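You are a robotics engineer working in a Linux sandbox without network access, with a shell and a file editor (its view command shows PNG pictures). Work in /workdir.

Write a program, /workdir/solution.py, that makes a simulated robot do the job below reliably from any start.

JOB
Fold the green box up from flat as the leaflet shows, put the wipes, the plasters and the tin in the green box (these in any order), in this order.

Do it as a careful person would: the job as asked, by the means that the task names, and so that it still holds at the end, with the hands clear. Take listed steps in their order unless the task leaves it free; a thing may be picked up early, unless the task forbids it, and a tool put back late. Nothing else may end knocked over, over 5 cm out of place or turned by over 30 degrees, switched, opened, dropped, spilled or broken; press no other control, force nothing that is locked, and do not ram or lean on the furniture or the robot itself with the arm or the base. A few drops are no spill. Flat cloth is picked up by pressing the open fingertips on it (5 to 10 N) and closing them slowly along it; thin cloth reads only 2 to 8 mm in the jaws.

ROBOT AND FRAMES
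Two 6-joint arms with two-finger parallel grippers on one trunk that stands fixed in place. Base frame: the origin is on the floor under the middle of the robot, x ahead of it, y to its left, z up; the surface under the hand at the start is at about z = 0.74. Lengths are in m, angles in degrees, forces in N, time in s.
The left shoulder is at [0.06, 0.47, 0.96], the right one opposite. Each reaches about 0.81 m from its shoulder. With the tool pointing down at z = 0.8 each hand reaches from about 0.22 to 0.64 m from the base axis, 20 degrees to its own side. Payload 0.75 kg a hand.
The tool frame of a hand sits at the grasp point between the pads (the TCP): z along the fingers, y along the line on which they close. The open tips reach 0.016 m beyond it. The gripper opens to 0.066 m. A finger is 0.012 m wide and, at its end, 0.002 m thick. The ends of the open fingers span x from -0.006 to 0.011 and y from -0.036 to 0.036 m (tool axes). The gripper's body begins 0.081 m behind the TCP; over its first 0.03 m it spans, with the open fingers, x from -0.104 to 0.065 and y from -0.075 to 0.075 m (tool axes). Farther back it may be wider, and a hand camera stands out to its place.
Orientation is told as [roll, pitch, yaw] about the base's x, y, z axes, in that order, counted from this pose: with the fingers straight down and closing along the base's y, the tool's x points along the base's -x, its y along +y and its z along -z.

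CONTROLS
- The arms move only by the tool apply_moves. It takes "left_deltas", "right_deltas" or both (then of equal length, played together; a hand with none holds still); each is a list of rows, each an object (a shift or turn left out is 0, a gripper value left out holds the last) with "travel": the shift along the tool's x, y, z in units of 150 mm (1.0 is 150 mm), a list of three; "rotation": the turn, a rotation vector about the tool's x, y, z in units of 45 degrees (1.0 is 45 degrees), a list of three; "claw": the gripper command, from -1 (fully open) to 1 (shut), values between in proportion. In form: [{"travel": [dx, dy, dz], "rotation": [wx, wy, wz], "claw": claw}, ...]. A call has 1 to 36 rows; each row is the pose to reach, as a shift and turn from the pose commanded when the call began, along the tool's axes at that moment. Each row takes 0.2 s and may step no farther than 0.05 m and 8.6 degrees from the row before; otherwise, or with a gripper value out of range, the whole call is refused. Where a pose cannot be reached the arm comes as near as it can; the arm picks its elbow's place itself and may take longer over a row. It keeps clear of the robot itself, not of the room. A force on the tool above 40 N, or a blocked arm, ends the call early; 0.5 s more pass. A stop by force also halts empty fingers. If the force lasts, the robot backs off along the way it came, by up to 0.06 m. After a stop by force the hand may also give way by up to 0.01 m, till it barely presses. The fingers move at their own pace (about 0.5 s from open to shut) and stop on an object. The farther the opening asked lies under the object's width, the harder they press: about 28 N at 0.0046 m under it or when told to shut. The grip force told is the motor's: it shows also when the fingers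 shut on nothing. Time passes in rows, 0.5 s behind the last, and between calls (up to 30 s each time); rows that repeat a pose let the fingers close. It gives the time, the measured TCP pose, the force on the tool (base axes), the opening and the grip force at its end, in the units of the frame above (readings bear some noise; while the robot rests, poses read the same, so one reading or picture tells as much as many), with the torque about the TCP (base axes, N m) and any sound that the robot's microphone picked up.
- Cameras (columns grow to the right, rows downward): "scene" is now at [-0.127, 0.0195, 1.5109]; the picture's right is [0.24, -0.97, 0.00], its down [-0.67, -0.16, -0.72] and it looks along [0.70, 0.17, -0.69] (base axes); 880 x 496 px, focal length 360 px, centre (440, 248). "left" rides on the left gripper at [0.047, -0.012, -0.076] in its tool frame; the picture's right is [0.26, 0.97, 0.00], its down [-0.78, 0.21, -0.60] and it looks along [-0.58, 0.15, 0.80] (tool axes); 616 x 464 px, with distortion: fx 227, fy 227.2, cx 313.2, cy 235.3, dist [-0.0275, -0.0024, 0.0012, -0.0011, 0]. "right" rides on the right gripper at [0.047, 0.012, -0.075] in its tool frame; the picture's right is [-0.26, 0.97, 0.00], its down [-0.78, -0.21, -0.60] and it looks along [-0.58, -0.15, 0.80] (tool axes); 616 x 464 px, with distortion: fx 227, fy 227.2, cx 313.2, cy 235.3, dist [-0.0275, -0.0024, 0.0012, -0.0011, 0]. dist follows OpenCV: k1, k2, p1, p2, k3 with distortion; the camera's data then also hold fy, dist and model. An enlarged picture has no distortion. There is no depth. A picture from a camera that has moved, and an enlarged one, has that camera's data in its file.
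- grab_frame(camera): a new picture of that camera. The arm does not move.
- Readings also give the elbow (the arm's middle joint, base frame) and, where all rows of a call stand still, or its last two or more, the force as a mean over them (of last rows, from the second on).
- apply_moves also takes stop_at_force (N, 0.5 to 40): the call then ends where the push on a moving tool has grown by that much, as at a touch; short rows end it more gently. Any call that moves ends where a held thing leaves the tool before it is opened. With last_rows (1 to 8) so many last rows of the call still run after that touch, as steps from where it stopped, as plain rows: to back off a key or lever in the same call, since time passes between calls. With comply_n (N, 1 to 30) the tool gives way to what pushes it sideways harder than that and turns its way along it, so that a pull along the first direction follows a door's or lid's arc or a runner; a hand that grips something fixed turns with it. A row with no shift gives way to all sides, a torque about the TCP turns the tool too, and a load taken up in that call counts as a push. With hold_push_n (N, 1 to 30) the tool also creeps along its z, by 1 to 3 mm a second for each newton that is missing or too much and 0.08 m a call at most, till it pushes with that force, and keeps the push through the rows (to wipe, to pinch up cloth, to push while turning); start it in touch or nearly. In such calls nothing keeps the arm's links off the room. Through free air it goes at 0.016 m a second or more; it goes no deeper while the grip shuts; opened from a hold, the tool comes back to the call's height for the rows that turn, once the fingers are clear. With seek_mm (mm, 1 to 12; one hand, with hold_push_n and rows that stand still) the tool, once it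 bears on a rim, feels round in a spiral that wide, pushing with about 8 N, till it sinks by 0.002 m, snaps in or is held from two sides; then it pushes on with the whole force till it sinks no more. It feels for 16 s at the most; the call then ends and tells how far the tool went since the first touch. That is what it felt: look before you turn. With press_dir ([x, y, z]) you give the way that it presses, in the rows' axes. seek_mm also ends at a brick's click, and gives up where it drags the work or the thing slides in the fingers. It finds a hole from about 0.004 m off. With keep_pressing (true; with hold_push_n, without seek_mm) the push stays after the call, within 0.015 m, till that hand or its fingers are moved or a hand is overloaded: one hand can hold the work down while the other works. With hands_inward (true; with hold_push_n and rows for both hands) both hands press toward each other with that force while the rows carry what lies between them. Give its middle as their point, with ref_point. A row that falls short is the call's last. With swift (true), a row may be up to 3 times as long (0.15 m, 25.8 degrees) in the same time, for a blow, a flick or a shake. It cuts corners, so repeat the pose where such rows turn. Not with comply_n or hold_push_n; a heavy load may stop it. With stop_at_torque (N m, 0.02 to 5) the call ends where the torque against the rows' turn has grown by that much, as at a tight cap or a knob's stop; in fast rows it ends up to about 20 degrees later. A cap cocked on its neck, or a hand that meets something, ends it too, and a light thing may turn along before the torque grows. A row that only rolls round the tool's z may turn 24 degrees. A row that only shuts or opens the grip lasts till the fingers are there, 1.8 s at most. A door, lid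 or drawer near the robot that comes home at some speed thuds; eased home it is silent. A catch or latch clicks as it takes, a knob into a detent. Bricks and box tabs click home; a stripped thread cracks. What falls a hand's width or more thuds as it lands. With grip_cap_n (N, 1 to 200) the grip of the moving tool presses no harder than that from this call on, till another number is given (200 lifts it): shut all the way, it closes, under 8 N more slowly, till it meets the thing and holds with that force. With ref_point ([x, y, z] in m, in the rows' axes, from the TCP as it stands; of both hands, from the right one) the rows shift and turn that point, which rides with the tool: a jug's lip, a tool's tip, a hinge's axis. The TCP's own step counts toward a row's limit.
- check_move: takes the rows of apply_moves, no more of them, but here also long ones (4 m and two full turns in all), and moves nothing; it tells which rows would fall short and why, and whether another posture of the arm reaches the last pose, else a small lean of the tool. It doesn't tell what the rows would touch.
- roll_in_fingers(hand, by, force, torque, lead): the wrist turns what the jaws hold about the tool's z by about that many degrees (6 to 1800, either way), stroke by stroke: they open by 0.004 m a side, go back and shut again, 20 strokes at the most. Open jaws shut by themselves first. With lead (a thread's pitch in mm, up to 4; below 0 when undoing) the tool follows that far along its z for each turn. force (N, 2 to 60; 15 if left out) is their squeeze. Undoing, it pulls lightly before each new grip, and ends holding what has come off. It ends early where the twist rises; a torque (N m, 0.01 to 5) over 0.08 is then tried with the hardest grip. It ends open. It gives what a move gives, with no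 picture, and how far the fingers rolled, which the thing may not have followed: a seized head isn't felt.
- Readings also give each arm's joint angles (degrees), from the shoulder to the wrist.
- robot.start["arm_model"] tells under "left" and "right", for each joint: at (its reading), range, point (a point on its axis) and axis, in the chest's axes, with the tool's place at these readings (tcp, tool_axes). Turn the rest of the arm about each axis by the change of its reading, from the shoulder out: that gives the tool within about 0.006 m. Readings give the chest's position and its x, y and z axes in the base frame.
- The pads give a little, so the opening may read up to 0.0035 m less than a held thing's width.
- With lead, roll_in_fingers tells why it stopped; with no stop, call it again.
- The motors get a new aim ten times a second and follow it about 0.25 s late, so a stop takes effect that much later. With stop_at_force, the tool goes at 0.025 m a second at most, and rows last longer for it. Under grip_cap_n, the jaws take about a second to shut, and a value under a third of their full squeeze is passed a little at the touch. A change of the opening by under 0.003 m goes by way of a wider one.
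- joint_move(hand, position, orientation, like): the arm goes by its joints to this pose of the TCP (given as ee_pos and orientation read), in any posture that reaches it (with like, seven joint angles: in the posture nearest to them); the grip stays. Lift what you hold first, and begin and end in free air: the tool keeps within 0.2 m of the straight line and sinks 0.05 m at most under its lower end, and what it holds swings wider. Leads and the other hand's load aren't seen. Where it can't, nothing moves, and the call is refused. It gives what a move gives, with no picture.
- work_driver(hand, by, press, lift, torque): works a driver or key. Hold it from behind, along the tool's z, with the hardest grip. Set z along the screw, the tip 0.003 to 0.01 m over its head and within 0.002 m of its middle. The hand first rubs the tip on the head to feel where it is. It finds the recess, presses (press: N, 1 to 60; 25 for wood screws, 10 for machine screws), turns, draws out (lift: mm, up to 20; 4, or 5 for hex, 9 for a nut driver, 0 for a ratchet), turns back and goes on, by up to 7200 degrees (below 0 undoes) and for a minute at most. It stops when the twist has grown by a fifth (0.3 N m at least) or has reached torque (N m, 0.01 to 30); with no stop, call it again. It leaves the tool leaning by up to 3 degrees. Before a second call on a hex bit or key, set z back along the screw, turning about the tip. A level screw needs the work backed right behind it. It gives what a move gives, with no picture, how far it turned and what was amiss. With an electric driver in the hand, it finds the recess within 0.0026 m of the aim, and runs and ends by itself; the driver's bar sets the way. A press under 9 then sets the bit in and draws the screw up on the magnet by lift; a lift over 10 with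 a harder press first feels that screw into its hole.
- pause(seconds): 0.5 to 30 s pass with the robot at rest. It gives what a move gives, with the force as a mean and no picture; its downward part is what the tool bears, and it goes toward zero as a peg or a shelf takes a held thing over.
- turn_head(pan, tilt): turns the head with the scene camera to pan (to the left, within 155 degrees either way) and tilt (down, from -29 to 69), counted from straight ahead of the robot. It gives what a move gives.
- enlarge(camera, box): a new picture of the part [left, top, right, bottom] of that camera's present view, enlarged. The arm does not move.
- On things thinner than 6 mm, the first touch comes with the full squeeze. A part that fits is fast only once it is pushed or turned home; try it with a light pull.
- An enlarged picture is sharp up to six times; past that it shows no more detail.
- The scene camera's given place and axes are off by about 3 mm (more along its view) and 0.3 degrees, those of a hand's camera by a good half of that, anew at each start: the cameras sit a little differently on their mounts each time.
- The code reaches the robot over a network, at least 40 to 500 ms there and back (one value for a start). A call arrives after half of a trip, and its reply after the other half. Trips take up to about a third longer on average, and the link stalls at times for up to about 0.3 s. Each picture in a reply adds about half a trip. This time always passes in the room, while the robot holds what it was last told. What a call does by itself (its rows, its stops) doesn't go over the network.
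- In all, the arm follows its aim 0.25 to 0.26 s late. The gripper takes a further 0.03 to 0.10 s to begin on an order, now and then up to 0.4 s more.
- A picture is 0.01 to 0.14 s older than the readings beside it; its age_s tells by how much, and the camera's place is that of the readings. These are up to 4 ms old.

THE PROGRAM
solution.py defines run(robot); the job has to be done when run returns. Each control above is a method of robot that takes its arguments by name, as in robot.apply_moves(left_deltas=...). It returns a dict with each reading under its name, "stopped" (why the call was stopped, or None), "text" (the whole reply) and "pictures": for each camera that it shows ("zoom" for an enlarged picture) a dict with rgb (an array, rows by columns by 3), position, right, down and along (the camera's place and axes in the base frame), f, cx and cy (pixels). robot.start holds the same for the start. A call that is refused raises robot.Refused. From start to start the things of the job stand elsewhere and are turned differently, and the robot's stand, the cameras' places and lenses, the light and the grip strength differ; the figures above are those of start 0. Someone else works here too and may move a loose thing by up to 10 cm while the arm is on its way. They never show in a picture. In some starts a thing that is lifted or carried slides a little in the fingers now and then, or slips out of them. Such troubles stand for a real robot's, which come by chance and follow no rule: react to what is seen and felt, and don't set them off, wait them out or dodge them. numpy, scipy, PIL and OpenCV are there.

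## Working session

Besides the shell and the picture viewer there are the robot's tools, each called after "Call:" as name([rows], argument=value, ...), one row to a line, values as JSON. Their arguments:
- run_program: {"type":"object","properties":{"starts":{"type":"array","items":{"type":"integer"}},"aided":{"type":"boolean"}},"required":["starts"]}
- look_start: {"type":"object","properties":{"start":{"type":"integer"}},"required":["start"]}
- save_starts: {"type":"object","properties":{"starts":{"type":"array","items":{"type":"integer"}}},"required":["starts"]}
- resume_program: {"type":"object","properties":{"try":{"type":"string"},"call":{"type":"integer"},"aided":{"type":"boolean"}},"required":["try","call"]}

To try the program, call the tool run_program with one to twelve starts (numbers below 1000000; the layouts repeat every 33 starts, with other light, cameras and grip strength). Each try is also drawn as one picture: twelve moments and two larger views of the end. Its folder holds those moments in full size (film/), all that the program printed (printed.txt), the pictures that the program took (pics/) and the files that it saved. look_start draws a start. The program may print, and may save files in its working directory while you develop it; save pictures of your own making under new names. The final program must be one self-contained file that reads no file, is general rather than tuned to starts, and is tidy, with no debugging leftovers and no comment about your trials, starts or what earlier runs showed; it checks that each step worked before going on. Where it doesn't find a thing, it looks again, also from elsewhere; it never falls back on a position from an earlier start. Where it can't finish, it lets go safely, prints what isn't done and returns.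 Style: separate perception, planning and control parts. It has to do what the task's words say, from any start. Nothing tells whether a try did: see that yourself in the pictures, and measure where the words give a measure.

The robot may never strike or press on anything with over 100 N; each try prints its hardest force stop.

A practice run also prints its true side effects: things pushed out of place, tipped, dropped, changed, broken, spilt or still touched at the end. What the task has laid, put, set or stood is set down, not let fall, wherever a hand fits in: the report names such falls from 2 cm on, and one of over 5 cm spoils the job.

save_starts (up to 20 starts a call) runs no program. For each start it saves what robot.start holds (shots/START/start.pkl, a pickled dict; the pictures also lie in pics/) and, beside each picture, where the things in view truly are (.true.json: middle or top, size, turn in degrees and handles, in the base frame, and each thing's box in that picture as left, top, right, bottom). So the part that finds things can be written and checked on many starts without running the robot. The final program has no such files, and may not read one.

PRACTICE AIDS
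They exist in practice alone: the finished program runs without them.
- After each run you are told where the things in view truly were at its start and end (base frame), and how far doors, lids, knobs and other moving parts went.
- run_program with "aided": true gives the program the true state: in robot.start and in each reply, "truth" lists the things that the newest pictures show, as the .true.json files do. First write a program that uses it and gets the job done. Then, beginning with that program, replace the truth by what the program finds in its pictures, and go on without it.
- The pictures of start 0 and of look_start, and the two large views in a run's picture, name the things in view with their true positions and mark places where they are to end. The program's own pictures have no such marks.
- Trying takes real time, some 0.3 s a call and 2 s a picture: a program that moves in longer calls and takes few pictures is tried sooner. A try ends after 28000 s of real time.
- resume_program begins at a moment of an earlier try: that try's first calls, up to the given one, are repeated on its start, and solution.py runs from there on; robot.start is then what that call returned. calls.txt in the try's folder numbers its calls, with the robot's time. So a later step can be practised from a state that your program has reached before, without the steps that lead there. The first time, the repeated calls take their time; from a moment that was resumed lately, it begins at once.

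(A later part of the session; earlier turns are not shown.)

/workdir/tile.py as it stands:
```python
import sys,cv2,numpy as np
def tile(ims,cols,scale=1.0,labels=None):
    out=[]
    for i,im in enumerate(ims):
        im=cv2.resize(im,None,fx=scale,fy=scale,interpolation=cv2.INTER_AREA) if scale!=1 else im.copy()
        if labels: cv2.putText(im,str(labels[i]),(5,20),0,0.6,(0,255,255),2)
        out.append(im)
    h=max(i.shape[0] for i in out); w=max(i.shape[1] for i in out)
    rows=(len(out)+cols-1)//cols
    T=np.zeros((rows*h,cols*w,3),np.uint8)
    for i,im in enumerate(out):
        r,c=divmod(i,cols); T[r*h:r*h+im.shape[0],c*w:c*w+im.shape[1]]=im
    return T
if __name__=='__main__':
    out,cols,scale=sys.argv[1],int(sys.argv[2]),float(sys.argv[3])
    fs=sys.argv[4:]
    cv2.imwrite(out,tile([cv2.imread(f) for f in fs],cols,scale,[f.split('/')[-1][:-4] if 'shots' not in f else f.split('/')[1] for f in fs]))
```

```bash
cd /workdir; cat src/e_plan.py; cat dv.py
```

```text
# ---------------------------------------------------------------------------------------------
# PLANNING
# ---------------------------------------------------------------------------------------------

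TRAVEL_Z = TABLE_Z + 0.115
INNER, BETWEEN = -1, 0
WALL_BEND, EAR_BEND, TIPPING = 155, 155, 100
PUSH_OVER = ((-6, 86, -10, 66), (-32, 76, -18, 66), (-38, 69, -26, 66), (-38, 68, -28, 46))
ROLL_IN = tuple((x, z, roll, (2.5 - x) / np.cos(roll * RAD)) for x, z, roll in (
    (-39, 60, -26), (-37, 49, -20), (-33, 40, -14), (-35, 28, -6), (-34, 18, 0), (-27, 14, 0), (-20, 15, 0),
    (-14, 17, 0), (-10, 21, 0)))


def above(pose, distance):
    p, R = pose[:2]
    return p - R[:, 2] * distance, R


def at_height(pose, z, slant=0.0):
    """The pose straight above another, or drawn back a little toward the side that the hand leans to."""
    p, R = pose[:2]
    return p + (z - p[2]) * (Z - slant * R[:, 2] * [1, 1, 0]), R


class Section:
    """The upright plane across a crease of the base: x outward from the crease and z up, in millimetres."""

    def __init__(self, box, side):
        outward = SIGN[side] * (Y if side in "FB" else X)
        self.origin = box.point("base", outward * [HALF_LENGTH, HALF_WIDTH, 0] * MM)
        self.outward = box.R @ outward
        self.axis, self.upright = np.cross(self.outward, Z), tool_axes(-Z, self.outward)

    def measure(self, point):
        return (point - self.origin) @ self.outward / MM, (point[2] - self.origin[2]) / MM

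    def hold(self, finger, x, z, roll, width):
        """The waypoint with this fingertip at (x, z); a positive roll lifts the outer finger."""
        lean = rot(self.axis, roll)
        offset = self.outward * x + Z * z - finger * lean @ self.outward * width / 2
        return self.origin + offset * MM, lean @ self.upright, width * MM

    def path(self, finger, *keys):
        """Waypoints from key to key, each (x, z, roll, width)."""
        way = []
        for a, b in zip(np.array(keys), np.array(keys[1:])):
            x, z, roll, width = np.abs(b - a)
            count = int(max(1, width // 4, np.ceil(roll / 5), np.ceil(np.hypot(x, z) / 5)))
            way += [self.hold(finger, *key) for key in np.linspace(a, b, count + 1)[1:]]
        return way


def press_pose(box, x):
    """Both open fingertips on the flat card, x along the box."""
    return box.point("base", [x * MM, 0, CARD / 2]), box.R @ R_DOWN


def bend_pose(box, wall, angle):
    return Section(box, wall).hold(BETWEEN, *polar(46, angle), np.clip(angle - 90, -15, 38), 0)[:2]


def ear_pose(box, ear, angle):
    box, sx, sy = box.folded(**{ear: angle}), SIGN[ear[0]], SIGN[ear[1]]
    R = box.frames[ear][1]
    return box.point(ear, np.array([134 * sx, 96 * sy, 0]) * MM), tool_axes(-sy * R[:, 1], R[:, 2])


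def wall_grasp(box, wall, x=0, height=32, pitch=0):
    """A hold on a long wall, with the hand's camera toward the side that the hand leans to."""
    R, sy = box.frames[wall][1], SIGN[wall]
    axes = tool_axes(R @ [np.sin(pitch * RAD), -sy * np.cos(pitch * RAD), 0], R[:, 2])
    axes = axes @ HALF_TURN if axes[:, 0] @ R[:, 0] * pitch > 0 else axes
    return box.point(wall, np.array([x, sy * (HALF_WIDTH + height), 0]) * MM), axes


def tipped(box, end, angle, points):
    """Points of the box when it is tipped onto one end, and the turn that takes them there."""
    crease, lean = Section(box, end).origin, rot(box.R[:, 1] * SIGN[end], angle)
    return crease + (points - crease) @ lean.T + Z * 2 * MM * min(1, angle / 20), lean


def tip_pose(box, end, wall, angle):
    p, R = wall_grasp(box, wall, 20 * SIGN[end], 22, 40 * SIGN[end])
    p, lean = tipped(box, end, angle, p)
    return p, lean @ R


def anchor_pose(box, end, lean, x, z, roll=0):
    """Both fingertips side by side over one end, with the hand leaning outward and its camera looking in."""
    section = Section(box, end)
    R = rot(box.R[:, 0], roll) @ rot(section.axis, -lean) @ tool_axes(-Z, section.axis)
    return section.origin + (section.outward * x + Z * z) * MM, R


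def ear_hold(box, end, lean, along):
    """The waypoint with a fingertip on the sloping top of each ear of one end, this far along the ears."""
    front, back = (box.point(end + wall, np.array([(95 + along) * SIGN[end], (132.5 - 0.532 * along) * SIGN[wall], 0]) * MM)
                   for wall in "FB")
    apart = np.linalg.norm(back - front)
    roll = np.arcsin((back - front)[2] / apart) / RAD
    return (front + back) / 2, anchor_pose(box, end, lean, 0, 0, roll)[1], apart - 0.002


def end_pose(box, end, y, z):
    """The fingers across the double wall of one end, y along that wall."""
    p, R, _ = Section(box, end).hold(BETWEEN, -3.2, z, 0, 0)
    return p + box.R[:, 1] * y * MM, R


def lift_keys(box, end):
    """Keys that come down behind a raised flap and carry its edge up along its arc."""
    x, z = Section(box, end).measure(box.point(end + "i", X * SIGN[end] * 0.2192))
    slope = np.arctan2(z, x) / RAD
    arc = [polar(np.hypot(x, z), angle) + [2, -16] for angle in np.linspace(slope, max(slope, 60), 3)]
    points = [(x + 14, max(z + 25, 110)), (x + 14, z - 16), *arc]
    return [(*point, -18, 66) for point in points] + [PUSH_OVER[0]]


def other(side):
    return {"L": "R", "R": "L", "F": "B", "B": "F"}[side]


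class Way:
    """One way to do a step: the hand's key poses for a given box, the first of them in free air.

    support: points that have to lie on the table; swept: for each later key, points of the box that swing through the air.
    """

    def __init__(self, hand, keys, flip=False, support=(), swept=(), **options):
        self.hand, self.options, self.support, self.swept = hand, options, np.array(support), np.array(swept)
        self.points = np.array([key[0] for key in keys])
        self.points[0, 2] = max(self.points[0, 2], TRAVEL_Z)
        self.axes = np.array([key[1] for key in keys]) @ (HALF_TURN if flip else np.eye(3))

    def start(self, box):
        return box.R @ self.points[0] + box.p * [1, 1, 0], box.R @ self.axes[0]


def either_way(hand, keys, **options):
    return [Way(hand, keys, flip, **options) for flip in (False, True)]


def far_corners(box, part, angles):
    """For each angle of a wall or an ear, the corners of the ears that swing widest with it."""
    ears = [ear for ear in EARS if ear.endswith(part)]
    return [np.concatenate([box.folded(**{part: angle}).point(ear, PANELS[ear]["corners"][3:]) for ear in ears])
            for angle in angles]


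def lift_ways(box, wall):
    section = Section(box, wall)
    keys = [section.hold(INNER, -4.5, z, roll, 66) for z, roll in ((70, 0), (0, -2), (0, 20), (0, 45))]
    return [either_way("left", keys, support=[section.origin + section.outward * 0.06],
                       swept=far_corners(box, wall, (35, 60, 100)))]


def bend_ways(box, wall):
    angles = (box.angle[wall], 90, 128, WALL_BEND)
    keys = [bend_pose(box, wall, angle) for angle in angles]
    return [either_way("left", [above(keys[0], 0.06)] + keys, swept=far_corners(box, wall, angles))]


def ear_ways(box, ear):
    keys = [ear_pose(box, ear, angle) for angle in np.linspace(box.angle[ear], EAR_BEND, 5)]
    return [either_way("left", [above(keys[0], 0.07)] + keys)]


def tip_ways(box, end):
    far = other(end)
    outline = np.concatenate([box.point(name, PANELS[name]["corners"]) for name in (far + "i", far + "F", far + "B")])
    angles = np.linspace(0, TIPPING, 5)
    swept = [tipped(box, end, angle, outline)[0] for angle in angles]
    support = [box.point("base", X * SIGN[end] * 0.15)]
    ways = []
    for wall in "FB":
        keys = [tip_pose(box, end, wall, angle) for angle in angles]
        ways.append(Way("left", [above(keys[0], 0.08)] + keys, support=support, swept=swept, wall=wall))
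    return [ways]


def tuck_ways(box, end):
    section, keys = Section(box, end), [*lift_keys(box, end)[:2], *PUSH_OVER[::2], *ROLL_IN[2::3]]
    anchors = [Way("right", [anchor_pose(box, other(end), lean, x, z) for x, z in ((15, 105), (0, 38))], lean=lean)
               for lean in (15, 22, 30)]
    return [either_way("left", [section.hold(INNER, *key) for key in keys]), anchors]


def press_ways(box, end):
    return [either_way("left", [end_pose(box, end, 0, z) for z in (125, 58)])]


def carry_ways(box):
    """Ways to move the box: by a wall that stands, else by pressing on the card, which cannot turn it."""
    walls = [wall for wall in "FB" if box.angle[wall] > 65]
    grasps = [(wall_grasp(box, wall, height=36), dict(wall=wall)) for wall in walls]
    presses = [(press_pose(box, x), dict(x=x)) for x in (0, -65, 65, -190, 190)]
    return [way for pose, options in grasps or presses for way in either_way("left", [above(pose, 0.07), pose], **options)]


class Step:
    """One fold: its kind, the part that it works on, and the crease angles that it should leave."""

    def __init__(self, kind, part, result):
        self.kind, self.part, self.result, self.name = kind, part, result, f"{kind} {part}"

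    def ways(self, box):
        """For each hand that takes part, its possible ways, with the box at the origin."""
        build = {"pinch": lift_ways, "raise": lift_ways, "bend": bend_ways, "ear": ear_ways, "tip": tip_ways,
                 "tuck": tuck_ways, "press": press_ways}[self.kind]
        return build(box.moved([0, 0, 0]), self.part)


def locked_angles(end):
    return {end + part: angle for part, angle in zip("otiFB", (89.5, 80, 99, 89.5, 89.5))}


def is_locked(box, end):
    return box.angle[end + "o"] > 80 and box.angle[end + "t"] + box.angle[end + "i"] > 165


def folds_to_do(box, latched=()):
    """The folds still missing, in the leaflet's order; those within one group may come in any order."""
    angle, groups = box.angle, []
    begun = any(angle[ear] > 40 for ear in EARS)
    for wall in sorted("FB", key=lambda name: -angle[name]):
        stages = (("pinch", 33, min(0.6 * angle[wall] + 20, 38)), ("raise", 48, 57), ("bend", 60 if begun else 70, 77))
        groups += [[Step(kind, wall, {wall: result})] for kind, done, result in stages if angle[wall] < done]
    ends = [end for end in "LR" if end not in latched and not is_locked(box, end)]
    groups.append([Step("ear", ear, {ear: 76}) for ear in EARS if ear[0] in ends and angle[ear] < 62])
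    groups.append([Step("tip", end, {end + "o": 42}) for end in ends if angle[end + "o"] < 27])
    groups.append([Step("press", end, {}) for end in "LR" if end not in ends and end not in latched])
    away = box.R[:, 0] @ (box.p - SHOULDER["right"])
    for end in sorted(ends, key=lambda name: -SIGN[name] * away):
        groups.append([Step("tuck", end, dict(locked_angles(end), F=86, B=86))])
    return [group for group in groups if group]


SLOTS = {"tin": (58, -12, 0), "plasters": (5, 15, 90), "wipes": (-47, 0, 90)}
TIP_HEIGHT, BODY = 0.011, 0.097
PITCHES, ROLLS = (0, 12, -12, 24, -24, 34, -34), (0, 9, -9, 15, -15, 19, -19)
PLAYS, RELEASE = (0.018, 0.011, 0.007), 0.006


def gripper_points(opening):
    """Points on the backs of the fingers and on the underside of the body, in tool axes from the fingertips."""
    fingers = [(sx * (0.008 + 0.1 * up), sy * (opening / 2 + 0.002 + 0.25 * up), -up)
               for up in np.linspace(0, BODY, 13) for sx in (-1, 0, 1) for sy in (-1, 1)]
    body = [(x, y, -BODY) for x in np.linspace(-0.108, 0.061, 12) for y in (-0.035, 0, 0.035)]
    return np.array(fingers + body)


class Grasp:
    """A hold across a thing: the hand's spin about the upright, its lean along and across the jaws, its opening."""

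    def __init__(self, thing, spin=0, pitch=0, roll=0, play=RELEASE):
        self.spin, self.pitch, self.roll, self.opening = spin, pitch, roll, min(thing.size[1] + play, FULL_OPEN)
        self.dip = self.opening / 2 * abs(np.sin(roll * RAD))
        self.height = max(TIP_HEIGHT, 0.003 + self.dip)
        self.play = (self.opening * np.cos(roll * RAD) - thing.size[1]) / 2
        self.fits = self.height + self.dip < thing.size[2] - 0.0055 and self.play > 0.0029 + self.dip / 8

    def pose(self, thing):
        R = rot(Z, thing.yaw + self.spin) @ R_DOWN @ rot(X, self.roll) @ rot(Y, self.pitch)
        depth = (thing.size[2] - self.height) / 2
        return np.r_[thing.p[:2], thing.top - depth] + R[:, 2] * depth / -R[2, 2], R

    def hover(self, thing, z):
        return at_height(self.pose(thing), z, 0.4)

    def points(self, thing):
        p, R = self.pose(thing)
        return p + gripper_points(self.opening) @ R.T


def free_slot(thing, packed):
    """The thing in the box at the origin, as near to its slot as leaves room for it and for the fingers."""
    x, y, yaw = SLOTS[thing.name]
    centres = np.stack(np.meshgrid(np.arange(-64, 65, 2), np.arange(-36, 37, 3), [0]), -1).reshape(-1, 3) * MM
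    away, found = np.linalg.norm(centres - np.array([x, y, 0]) * MM, axis=1), []
    for quarter in (0, 1):
        middle = thing.placed(Z * (FLOOR_Z + (CARD + thing.size[2]) / 2), rot(Z, yaw + 90 * quarter))
        filling = middle.p + (middle.edges()[::3] - middle.p) / 2
        P = centres[:, None] + np.r_[middle.edges()[::2], filling, Grasp(thing).points(middle)[:42]]
        room = np.min([Box(np.zeros(15)).room_inside(P)] + [body.distance(P) for body in packed], 0).min(1)
        rating = np.minimum(room, 0.003) - 0.03 * away - 0.002 * quarter
        found.append((rating.max(), middle.placed(middle.p + centres[rating.argmax()], middle.R)))
    return max(found, key=lambda option: option[0])[1]


ORIGIN = np.zeros(3), np.eye(3)


def frame_of(box):
    return box.p * [1, 1, 0], box.R


def lies_in(box, thing):
    """Whether the thing lies on the floor of the box."""
    return box.room_inside(thing.p) > 0.014 and thing.bottom < FLOOR_Z + 0.012 and thing.tilt < 15


class Packing:
    """Putting one of the goods into its slot by one of the given grasps; a step like the folds."""

    def __init__(self, thing, grasps, slot):
        self.thing, self.grasps, self.slot, self.name, self.result = thing, grasps, slot, f"pack the {thing.name}", {}

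    def ways(self, box):
        ways = []
        for hand, grasp in self.grasps:
            for spin in (0, 180):
                release = Grasp(self.thing, spin, grasp.pitch)
                p, R = release.pose(self.slot)
                if box.moved([0, 0, 0]).distance(release.points(self.slot)).min() > -0.003:
                    ways.append(Way(hand, [(p, R), (p, R)], grasp=grasp, release=release))
        return [ways]


HAND_PARTS = np.array([(-93, 0, -131, 42), (57, -12, -99, 22), (0, 40, -86, 55), (0, -40, -86, 55), (0, 0, -169, 61),
                       (0, 36, -16, 30), (0, -36, -16, 30)]) * MM
LINK_RADIUS = 0.04
JOINT_LOW, JOINT_HIGH = np.array([[-175, -104, 2, -175, 6, -175], [175, 70, 178, 175, 126, 175]])
JOINT_WORTH = np.array([3, 3, 3, 3, 2, 5]) * MM
DECK_FRONT, LOW_TOP, TALL_TOP = 0.157, 0.785, 1.02
ENOUGH, WANTED = 0.010, 0.022


def read_map(field, P):
    cells = np.clip(np.round(cell_of(P)).astype(int), 0, np.array(field.shape) - 1)
< truncated lines 332-362 >
... -2))
        return np.where(smooth, margin.min(-1), -1), links

    def is_clear(self, hand, path):
        """Whether a way through these joint angles keeps the hand as free as its two ends do, or free."""
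        p, R = (np.array(part) for part in zip(*(chain(hand, q)[:2] for q in path)))
        parts = (p + R @ TIP)[:, None] + HAND_PARTS[:, :3] @ R.transpose(0, 2, 1)
        room = (self.clearance(parts) - HAND_PARTS[:, 3]).min(1)
        return room.min() > min(room[0], room[-1], 0.01) - 0.008

    def way_margin(self, way, spots):
        p, turns = at_spots(spots, way.points)
        margin, links = self.pose_margin(way.hand, p, turns[:, None] @ way.axes)
        if len(way.support):
            margin = np.minimum(margin, read_map(self.table.to_rim, at_spots(spots, way.support)[0]).min(1))
        if len(way.swept):
            near = np.flatnonzero(margin > -0.02)
            swept = at_spots(spots[near], way.swept.reshape(-1, 3))[0].reshape(len(near), *way.swept.shape[:2], 1, 3)
            apart = np.linalg.norm(swept - links[near, 1:, None], axis=-1).min((1, 2, 3), initial=1) - LINK_RADIUS
            margin[near] = np.minimum.reduce([margin[near], apart, self.clearance(swept).min((1, 2, 3), initial=1)])
        return margin

    def step_margin(self, step, box, spots):
        return np.min([np.max([self.way_margin(way, spots) for way in ways], 0) for ways in step.ways(box)], 0)

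    def best_ways(self, step, box, ample=0.04):
        """The best way for each hand with the box where it is (the first with an ample margin), and their least margin."""
        def rating(way):
            return min(self.way_margin(way, box.state[None, :3])[0], ample)

        ways = [max(ways, key=rating) for ways in step.ways(box)]
        return ways, min(map(rating, ways))

    def grasps(self, thing, bodies):
        """The best holds (hand, grasp) that keep clear of the other bodies, the most upright and roomy first."""
        plays = PLAYS if min(body.distance(thing.edges()).min() for body in bodies) < 0.025 else PLAYS[:1]
        grasps = [Grasp(thing, spin, pitch, roll, play) for spin in range(0, 360, 30 if thing.round else 180)
                  for pitch in PITCHES for roll in (ROLLS[:1] if thing.round else ROLLS) for play in plays]
        grasps = [grasp for grasp in grasps if grasp.fits]
        keys = np.array([(grasp.pose(thing)[0], grasp.hover(thing, TRAVEL_Z)[0]) for grasp in grasps])
        axes = np.array([[grasp.pose(thing)[1]] * 2 for grasp in grasps])
        P = np.array([grasp.points(thing) for grasp in grasps])
        apart = np.min([body.distance(P) for body in bodies], 0).min(1)
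        room = np.minimum(apart, self.clearance(P, np.where(gripper_points(0)[:, 2] < -0.06, LOW_TOP, 0)).min(1))
        ease = np.minimum(room + 0.002, [grasp.play for grasp in grasps]) + 0.1 * np.minimum(apart, 0.04)
        ease -= np.array([0.2 * abs(grasp.pitch) + 0.5 * abs(grasp.roll) + 12 * bool(grasp.roll) for grasp in grasps]) * MM
        rated = []
        for hand in SHOULDER:
            margin = self.pose_margin(hand, keys, axes, HAND_PARTS[4:5])[0]
            rated += [(min(margin[k], 0.025) + ease[k], hand, grasps[k]) for k in np.flatnonzero((margin > 0.002) & (room > -0.002))]
        rated.sort(key=lambda option: -option[0])
        return [(hand, grasp) for rating, hand, grasp in rated[:12] if rating > rated[0][0] - 0.008]

    def room(self, box, spots):
        """Margin of the box itself at each spot."""
        box = box.moved([0, 0, 0])
        outline = at_spots(spots, box.place(EDGE_PANEL, EDGE_POINT)[::5])[0]
        base = at_spots(spots, box.point("base", PANELS["base"]["corners"] * 0.8))[0]
        free = np.minimum(self.clearance(outline), outline[..., 0] - 0.07).min(1)
        return np.minimum(free, read_map(self.table.to_rim, base).min(1) + 0.015)

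    def routes(self, box):
        """A grid of spots around the box with, for each way to carry it, the cost and the trail to each spot."""
        axes = [np.arange(value - np.ceil(max(value - low, 0) / step) * step, max(high, value + step / 2), step)
                for value, low, high, step in ((box.p[0], 0.25, 0.52, 0.015), (box.p[1], -0.1, 0.52, 0.015))]
        spots = np.stack(np.meshgrid(*axes, box.yaw + np.arange(0, 360, 15), indexing="ij"), -1)
        index, spots = np.arange(spots[..., 0].size).reshape(spots.shape[:3]), spots.reshape(-1, 3)
        here, room = np.abs(spots - box.state[:3]).sum(1).argmin(), self.room(box, spots)
        padded = np.pad(index, ((1, 1), (1, 1), (0, 0)), constant_values=-1)
        hops = np.array(np.meshgrid(*[(-1, 0, 1)] * 3)).reshape(3, -1).T
        there = np.array([np.roll(padded, hop, (0, 1, 2))[1:-1, 1:-1].ravel() for hop in hops])
        length = np.linalg.norm(hops, axis=1)[:, None] * 0.015 * (1 + 1000 * np.maximum(0, 0.015 - room))
        usable = np.flatnonzero(room > min(room[here], 0) - 0.015)
        routes = []
        for way in carry_ways(box.moved([0, 0, 0])):
            turning, held = "wall" in way.options, np.zeros(len(spots), bool)
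            tried = usable if turning else usable[spots[usable, 2] == box.yaw]
            margin = self.way_margin(way, spots[tried])
            held[tried] = margin > np.clip(margin[tried == here][0] - 0.001, -0.005, ENOUGH)
            linked = (there >= 0) & held & held[there] & (length > 0)
            graph = csr_matrix((length[linked], (there[linked], np.nonzero(linked)[1])), (len(spots),) * 2)
            cost, trail = dijkstra(graph, indices=here, return_predecessors=True)
            routes.append((cost + abs(way.options.get("x", 0)) * MM / 2 if held[here] else cost + np.inf, trail, way))
        return spots, routes

    def relocation(self, box, steps):
        """Where to take the box so that as many of the steps as possible fit: way, spots to pass, margin."""
        spots, routes = self.routes(box)
        costs = np.array([cost for cost, _, _ in routes])
        chosen, shape, least = np.flatnonzero(np.isfinite(costs.min(0))), box, None
        if not len(chosen):
            return None, [], -1
        for step in steps:
            after = shape.folded(**step.result)
            margin = np.minimum(self.step_margin(step, shape, spots[chosen]),
                                np.minimum(self.room(shape, spots[chosen]), self.room(after, spots[chosen])) + 0.005)
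            if least is None:
                fits, least = margin >= min(WANTED, margin.max() - 0.002), margin
            elif not (fits := margin >= WANTED).any():
                break
            chosen, least, shape = chosen[fits], np.minimum(least, margin)[fits], after
        best = (np.minimum(least, 0.04) * 20 - costs.min(0)[chosen]).argmax()
        _, trail, way = routes[costs[:, chosen[best]].argmin()]
        path = [chosen[best]]
        while trail[path[0]] >= 0:
            path.insert(0, trail[path[0]])
        path = np.c_[spots[path, :2], np.unwrap(spots[path, 2], period=360)]
        path[1:-1] = (path[:-2] + path[1:-1] + path[2:]) / 3
        return way, path, least[best]

    def view_pose(self, hand, point, roll=0, spin=0):
        """A pose from which the hand's camera looks at the point, or None."""
        heading = np.degrees(np.arctan2(*(point - SHOULDER[hand])[1::-1]))
        for lean in (-5, 5, -15, 15, 25, 35):
            R = rot(Z, heading) @ rot(X, roll) @ rot(Y, -lean) @ rot(Z, spin) @ R_DOWN
            eye, ray = R @ [0.043, 0, -0.092], R @ [-0.5, 0, 0.87]
            p = point - eye + ray * (TABLE_Z + 0.135 + eye[2] - point[2]) / ray[2]
            if self.pose_margin(hand, p[None], R[None])[0] > WANTED:
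                return p, R
        return None
"""dev harness for sol.py: logs against truth, saves looks, resume"""
import os,sys,pickle,traceback,time,glob
import sol
from sol import *
from tv import true_box,SHORT,draw
from tile import tile
class Spy:
    def __init__(s,robot):
        s.robot=robot; s.start=robot.start; s.Refused=robot.Refused; s.T={}; s.calls=0; s.time=0; s.seen=[]; s.note(robot.start); s.raw=[]; s.job=None; s.trace=False
    def note(s,o):
        if o.get('truth') is not None: s.seen=[t['name'] for t in o.get('truth',[])]
        for t in o.get('truth',[]): s.T[t['name']]=t
    def __getattr__(s,name):
        f=getattr(s.robot,name)
        def call(**kw):
            try: o=f(**kw)
            except s.Refused as e: s.calls+=1; print('  !! refused',s.calls,str(e)[:200]); raise
            s.calls+=1; s.note(o)
            if 'left_ee_pos' in o:
                s.time=o['time']
                e=[(k,v) for k,v in o.items() if not k.startswith(('left','right','chest','head','stops so')) and k not in('text','time','stopped','truth','pictures')]
                if o.get('stopped'): print('  !! stop',s.calls,str(o['stopped'])[:110],*['%s%s'%(a.hand[0],np.round((np.array(o[a.hand+'_ee_pos'])-a.aim[0])*1000)) for a in s.job.rig.arms.values() if a.pressing])
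                if e: print('  !!',s.calls,str(e)[:170])
                if s.trace and name=='apply_moves':
                    h='left' if 'left_deltas' in kw else 'right'
                    print('     .',s.calls,h[0],'w%.1f g%.0f'%(o[h+'_gripper_width']*1000,o[h+'_grip_force']),'F',o[h+'_wrist_force'],s.angles())
            return o
        return call
    def angles(s):
        if 'green box' not in s.T: return ''
        b=true_box(s.T); t=s.T['green box']
        return '(%.0f,%.0f,%d%s) '%(b.p[0]*1000,b.p[1]*1000,b.yaw,' T%d'%t['tilt'] if t['tilt']>1 else '')+' '.join('%s%.0f%s'%(k,v,'' if 'green box '+LONG[k] in s.seen else '?') for k,v in b.angle.items() if abs(v)>3)
LONG={v:k for k,v in SHORT.items()}
def errors(box,T):
    if 'green box' not in T: return ''
    t=true_box(T); x=t.state.copy()
    if abs(wrap(box.yaw-x[2]))>90:
        sw=str.maketrans('FBLR','BFRL'); x=np.r_[x[:2],x[2]+180,[t.angle[h.translate(sw)] for h in HINGES]]
    e=box.state-x; a=dict(zip(HINGES,e[3:]))
    for m in 'LR': a[m+'i']+=a.pop(m+'t')
    return 'err %.1f %.1f %.1f '%(e[0]*1000,e[1]*1000,wrap(e[2]))+' '.join('%s%+.0f'%(k,v) for k,v in a.items() if abs(v)>2.5)
def shape(box): return '(%.0f,%.0f,%.0f) '%(box.p[0]*1000,box.p[1]*1000,box.yaw)+' '.join('%s%.0f'%(k,v) for k,v in box.angle.items() if abs(v)>3)
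def save(job):
    spy=job.rig.robot; os.makedirs('st',exist_ok=True); g=job.rig
    d=dict(belief=g.belief,arms={h:{k:v for k,v in a.__dict__.items() if k!='rig'} for h,a in g.arms.items()},readings={k:v for k,v in g.readings.items() if k!='pictures'},T=spy.T,table=job.planner and job.planner.table,
           job={k:v for k,v in job.__dict__.items() if k not in('rig','left','right','planner')})
    pickle.dump(d,open('st/%d.pkl'%spy.calls,'wb'))
def wrapf(owner,name,before=None,after=None):
    f=getattr(owner,name)
    def g(*a,**k):
        if before: before(*a,**k)
        r=f(*a,**k)
        if after: after(r,*a,**k)
        return r
    setattr(owner,name,g)
def make(robot,run=None,call=None,trace=()):
    spy=Spy(robot); job=spy.job=Job(spy); os.makedirs('looks',exist_ok=True); last={}
    init=Picture.__init__
    def pinit(self,data,source,reading=None): init(self,data,source,reading); self.data=data
    Picture.__init__=pinit
    def sighted(r,prior,pics,changed=(),reaches=None):
        print('   see',spy.calls,'%s'%''.join(p.source[0] for p in pics),'s%.0f d%.2f'%(r.score,r.doubt),*r.wrong,errors(r.box,spy.T))
        pickle.dump(dict(prior=prior,T=spy.T,changed=changed,reaches=reaches,post=r.belief,pics=[({k:(cv2.imencode('.png',v)[1] if k=='rgb' else v) for k,v in p.data.items()},p.source,p.reading) for p in pics]),open('looks/%d.pkl'%spy.calls,'wb'))
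    wrapf(sol,'sight_box',after=sighted)
    def head(kind,txt):
        spy.trace=kind in trace; print(last.get('at',spy.calls),'t%.0f'%spy.time,kind,txt,'|',spy.angles(),flush=True)
    def at(j,*a): last['at']=spy.calls; save(j)
    wrapf(SagModel,'learn',after=lambda r,m,aim,p,R:r or print('  !! resync',spy.calls,m.hand,np.round((p-chain(m.hand,aim)[0])*1000)))
    wrapf(Job,'next_fold',before=at)
    wrapf(Job,'fold',before=lambda j,s,w:head(s.kind,'%s %s'%(s.part,w.options or '')))
    wrapf(Job,'tuck',before=lambda j,s,w:head(s.kind,'%s %s'%(s.part,w[1].options)))
    wrapf(Job,'move_box',before=lambda j,w,p:head('move','%s -> %s'%(w.options,np.round(p[-1]*[1000,1000,1]))))
    wrapf(Job,'calibrate',after=lambda r,j,a:None if last.get(a.hand) else (last.update({a.hand:1}),print('  calib',a.hand,np.round(j.rig.belief.x[ARM[a.hand]]*([1]*6+[1000]*3+[1]*3),1))))
    wrapf(Job,'next_transfer',before=at)
    wrapf(Job,'transfer',before=lambda j,s,w:head('pack','%s %s spin%d p%d r%d w%.0f slot%s'%(s.thing.name,w.hand,w.options['grasp'].spin,w.options['grasp'].pitch,w.options['grasp'].roll,w.options['grasp'].opening*1000,np.round(s.slot.p[:2]*1000))))
    def thing_log(tag,r,**d):
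        th,su=r; t=spy.T.get(th.name); e=''
        if t: e='%s y%+.0f'%(np.round((th.p-t['centre'])*1000,1),0 if th.round else wrap(th.yaw-t['yaw'],180))+(' tilt%.0f/%d'%(th.tilt,t['tilt']) if th.tilt>3 or t['tilt']>1 else '')+('' if th.name in spy.seen else '?')
        print('   %s'%tag,spy.calls,th.name,d['pic'].source[0],'%.2f'%su,e)
        p=d.pop('pic'); pickle.dump(dict(d,result=r,T=spy.T,pic=({k:(cv2.imencode('.png',v)[1] if k=='rgb' else v) for k,v in p.data.items()},p.source,p.p,p.R)),open('things/%d.pkl'%spy.calls,'wb'))
    os.makedirs('things',exist_ok=True)
    wrapf(sol,'sight_thing',before=lambda *a:last.update(inner=1),after=lambda r,n,place,pic,box:(last.update(inner=0),thing_log('find',r,place=place,pic=pic,box=box)))
    wrapf(sol,'fit_thing',after=lambda r,g,sp,views,box:None if last.get('inner') else thing_log('hand' if sp is IN_HAND else 'rest' if sp is AT_REST else 'put ',r,guess=g,spread=sp,pic=views[0].pic,box=box))
    def inbox(r,arm,pose):
        b=true_box(spy.T); print('   set',spy.calls,*['%s%s%s'%(n[0],np.round((np.array(spy.T[n]['centre'])-b.p)@b.R*1000).astype(int),'y%.0f'%wrap(spy.T[n]['yaw']-b.yaw-90,180) if n!='tin' else '') for n in GOODS if n in spy.T and np.linalg.norm(spy.T[n]['centre']-b.p)<0.12])
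    wrapf(sol,'set_down',after=inbox)
    job.head=head
    if run:
        d=pickle.load(open('/workdir/runs/%s/st/%d.pkl'%(run,call),'rb')); spy.calls=call; g=job.rig
        g.belief=d['belief']; g.readings=d['readings']; spy.T=d['T']; job.__dict__.update(d['job']); job.planner=Planner(g,d['table']); last.update(left=1)
        for h,a in d['arms'].items(): g.arms[h].__dict__.update(a)
        g.picture('scene'); job.survey=lambda:None
    Job.head=staticmethod(head); del job.head
    return spy,job
def main(robot,run=None,call=None,trace=(),only=None):
    spy,job=make(robot,run,call,trace)
    if run: del job.survey; Job.survey=lambda s:None
    try: only(job) if only else job.run()
    except Exception: traceback.print_exc(file=sys.stdout)
    save(job); print('END',spy.calls,'t%.0f'%spy.time,spy.angles(),flush=True)
    for k in range(12): print()
```

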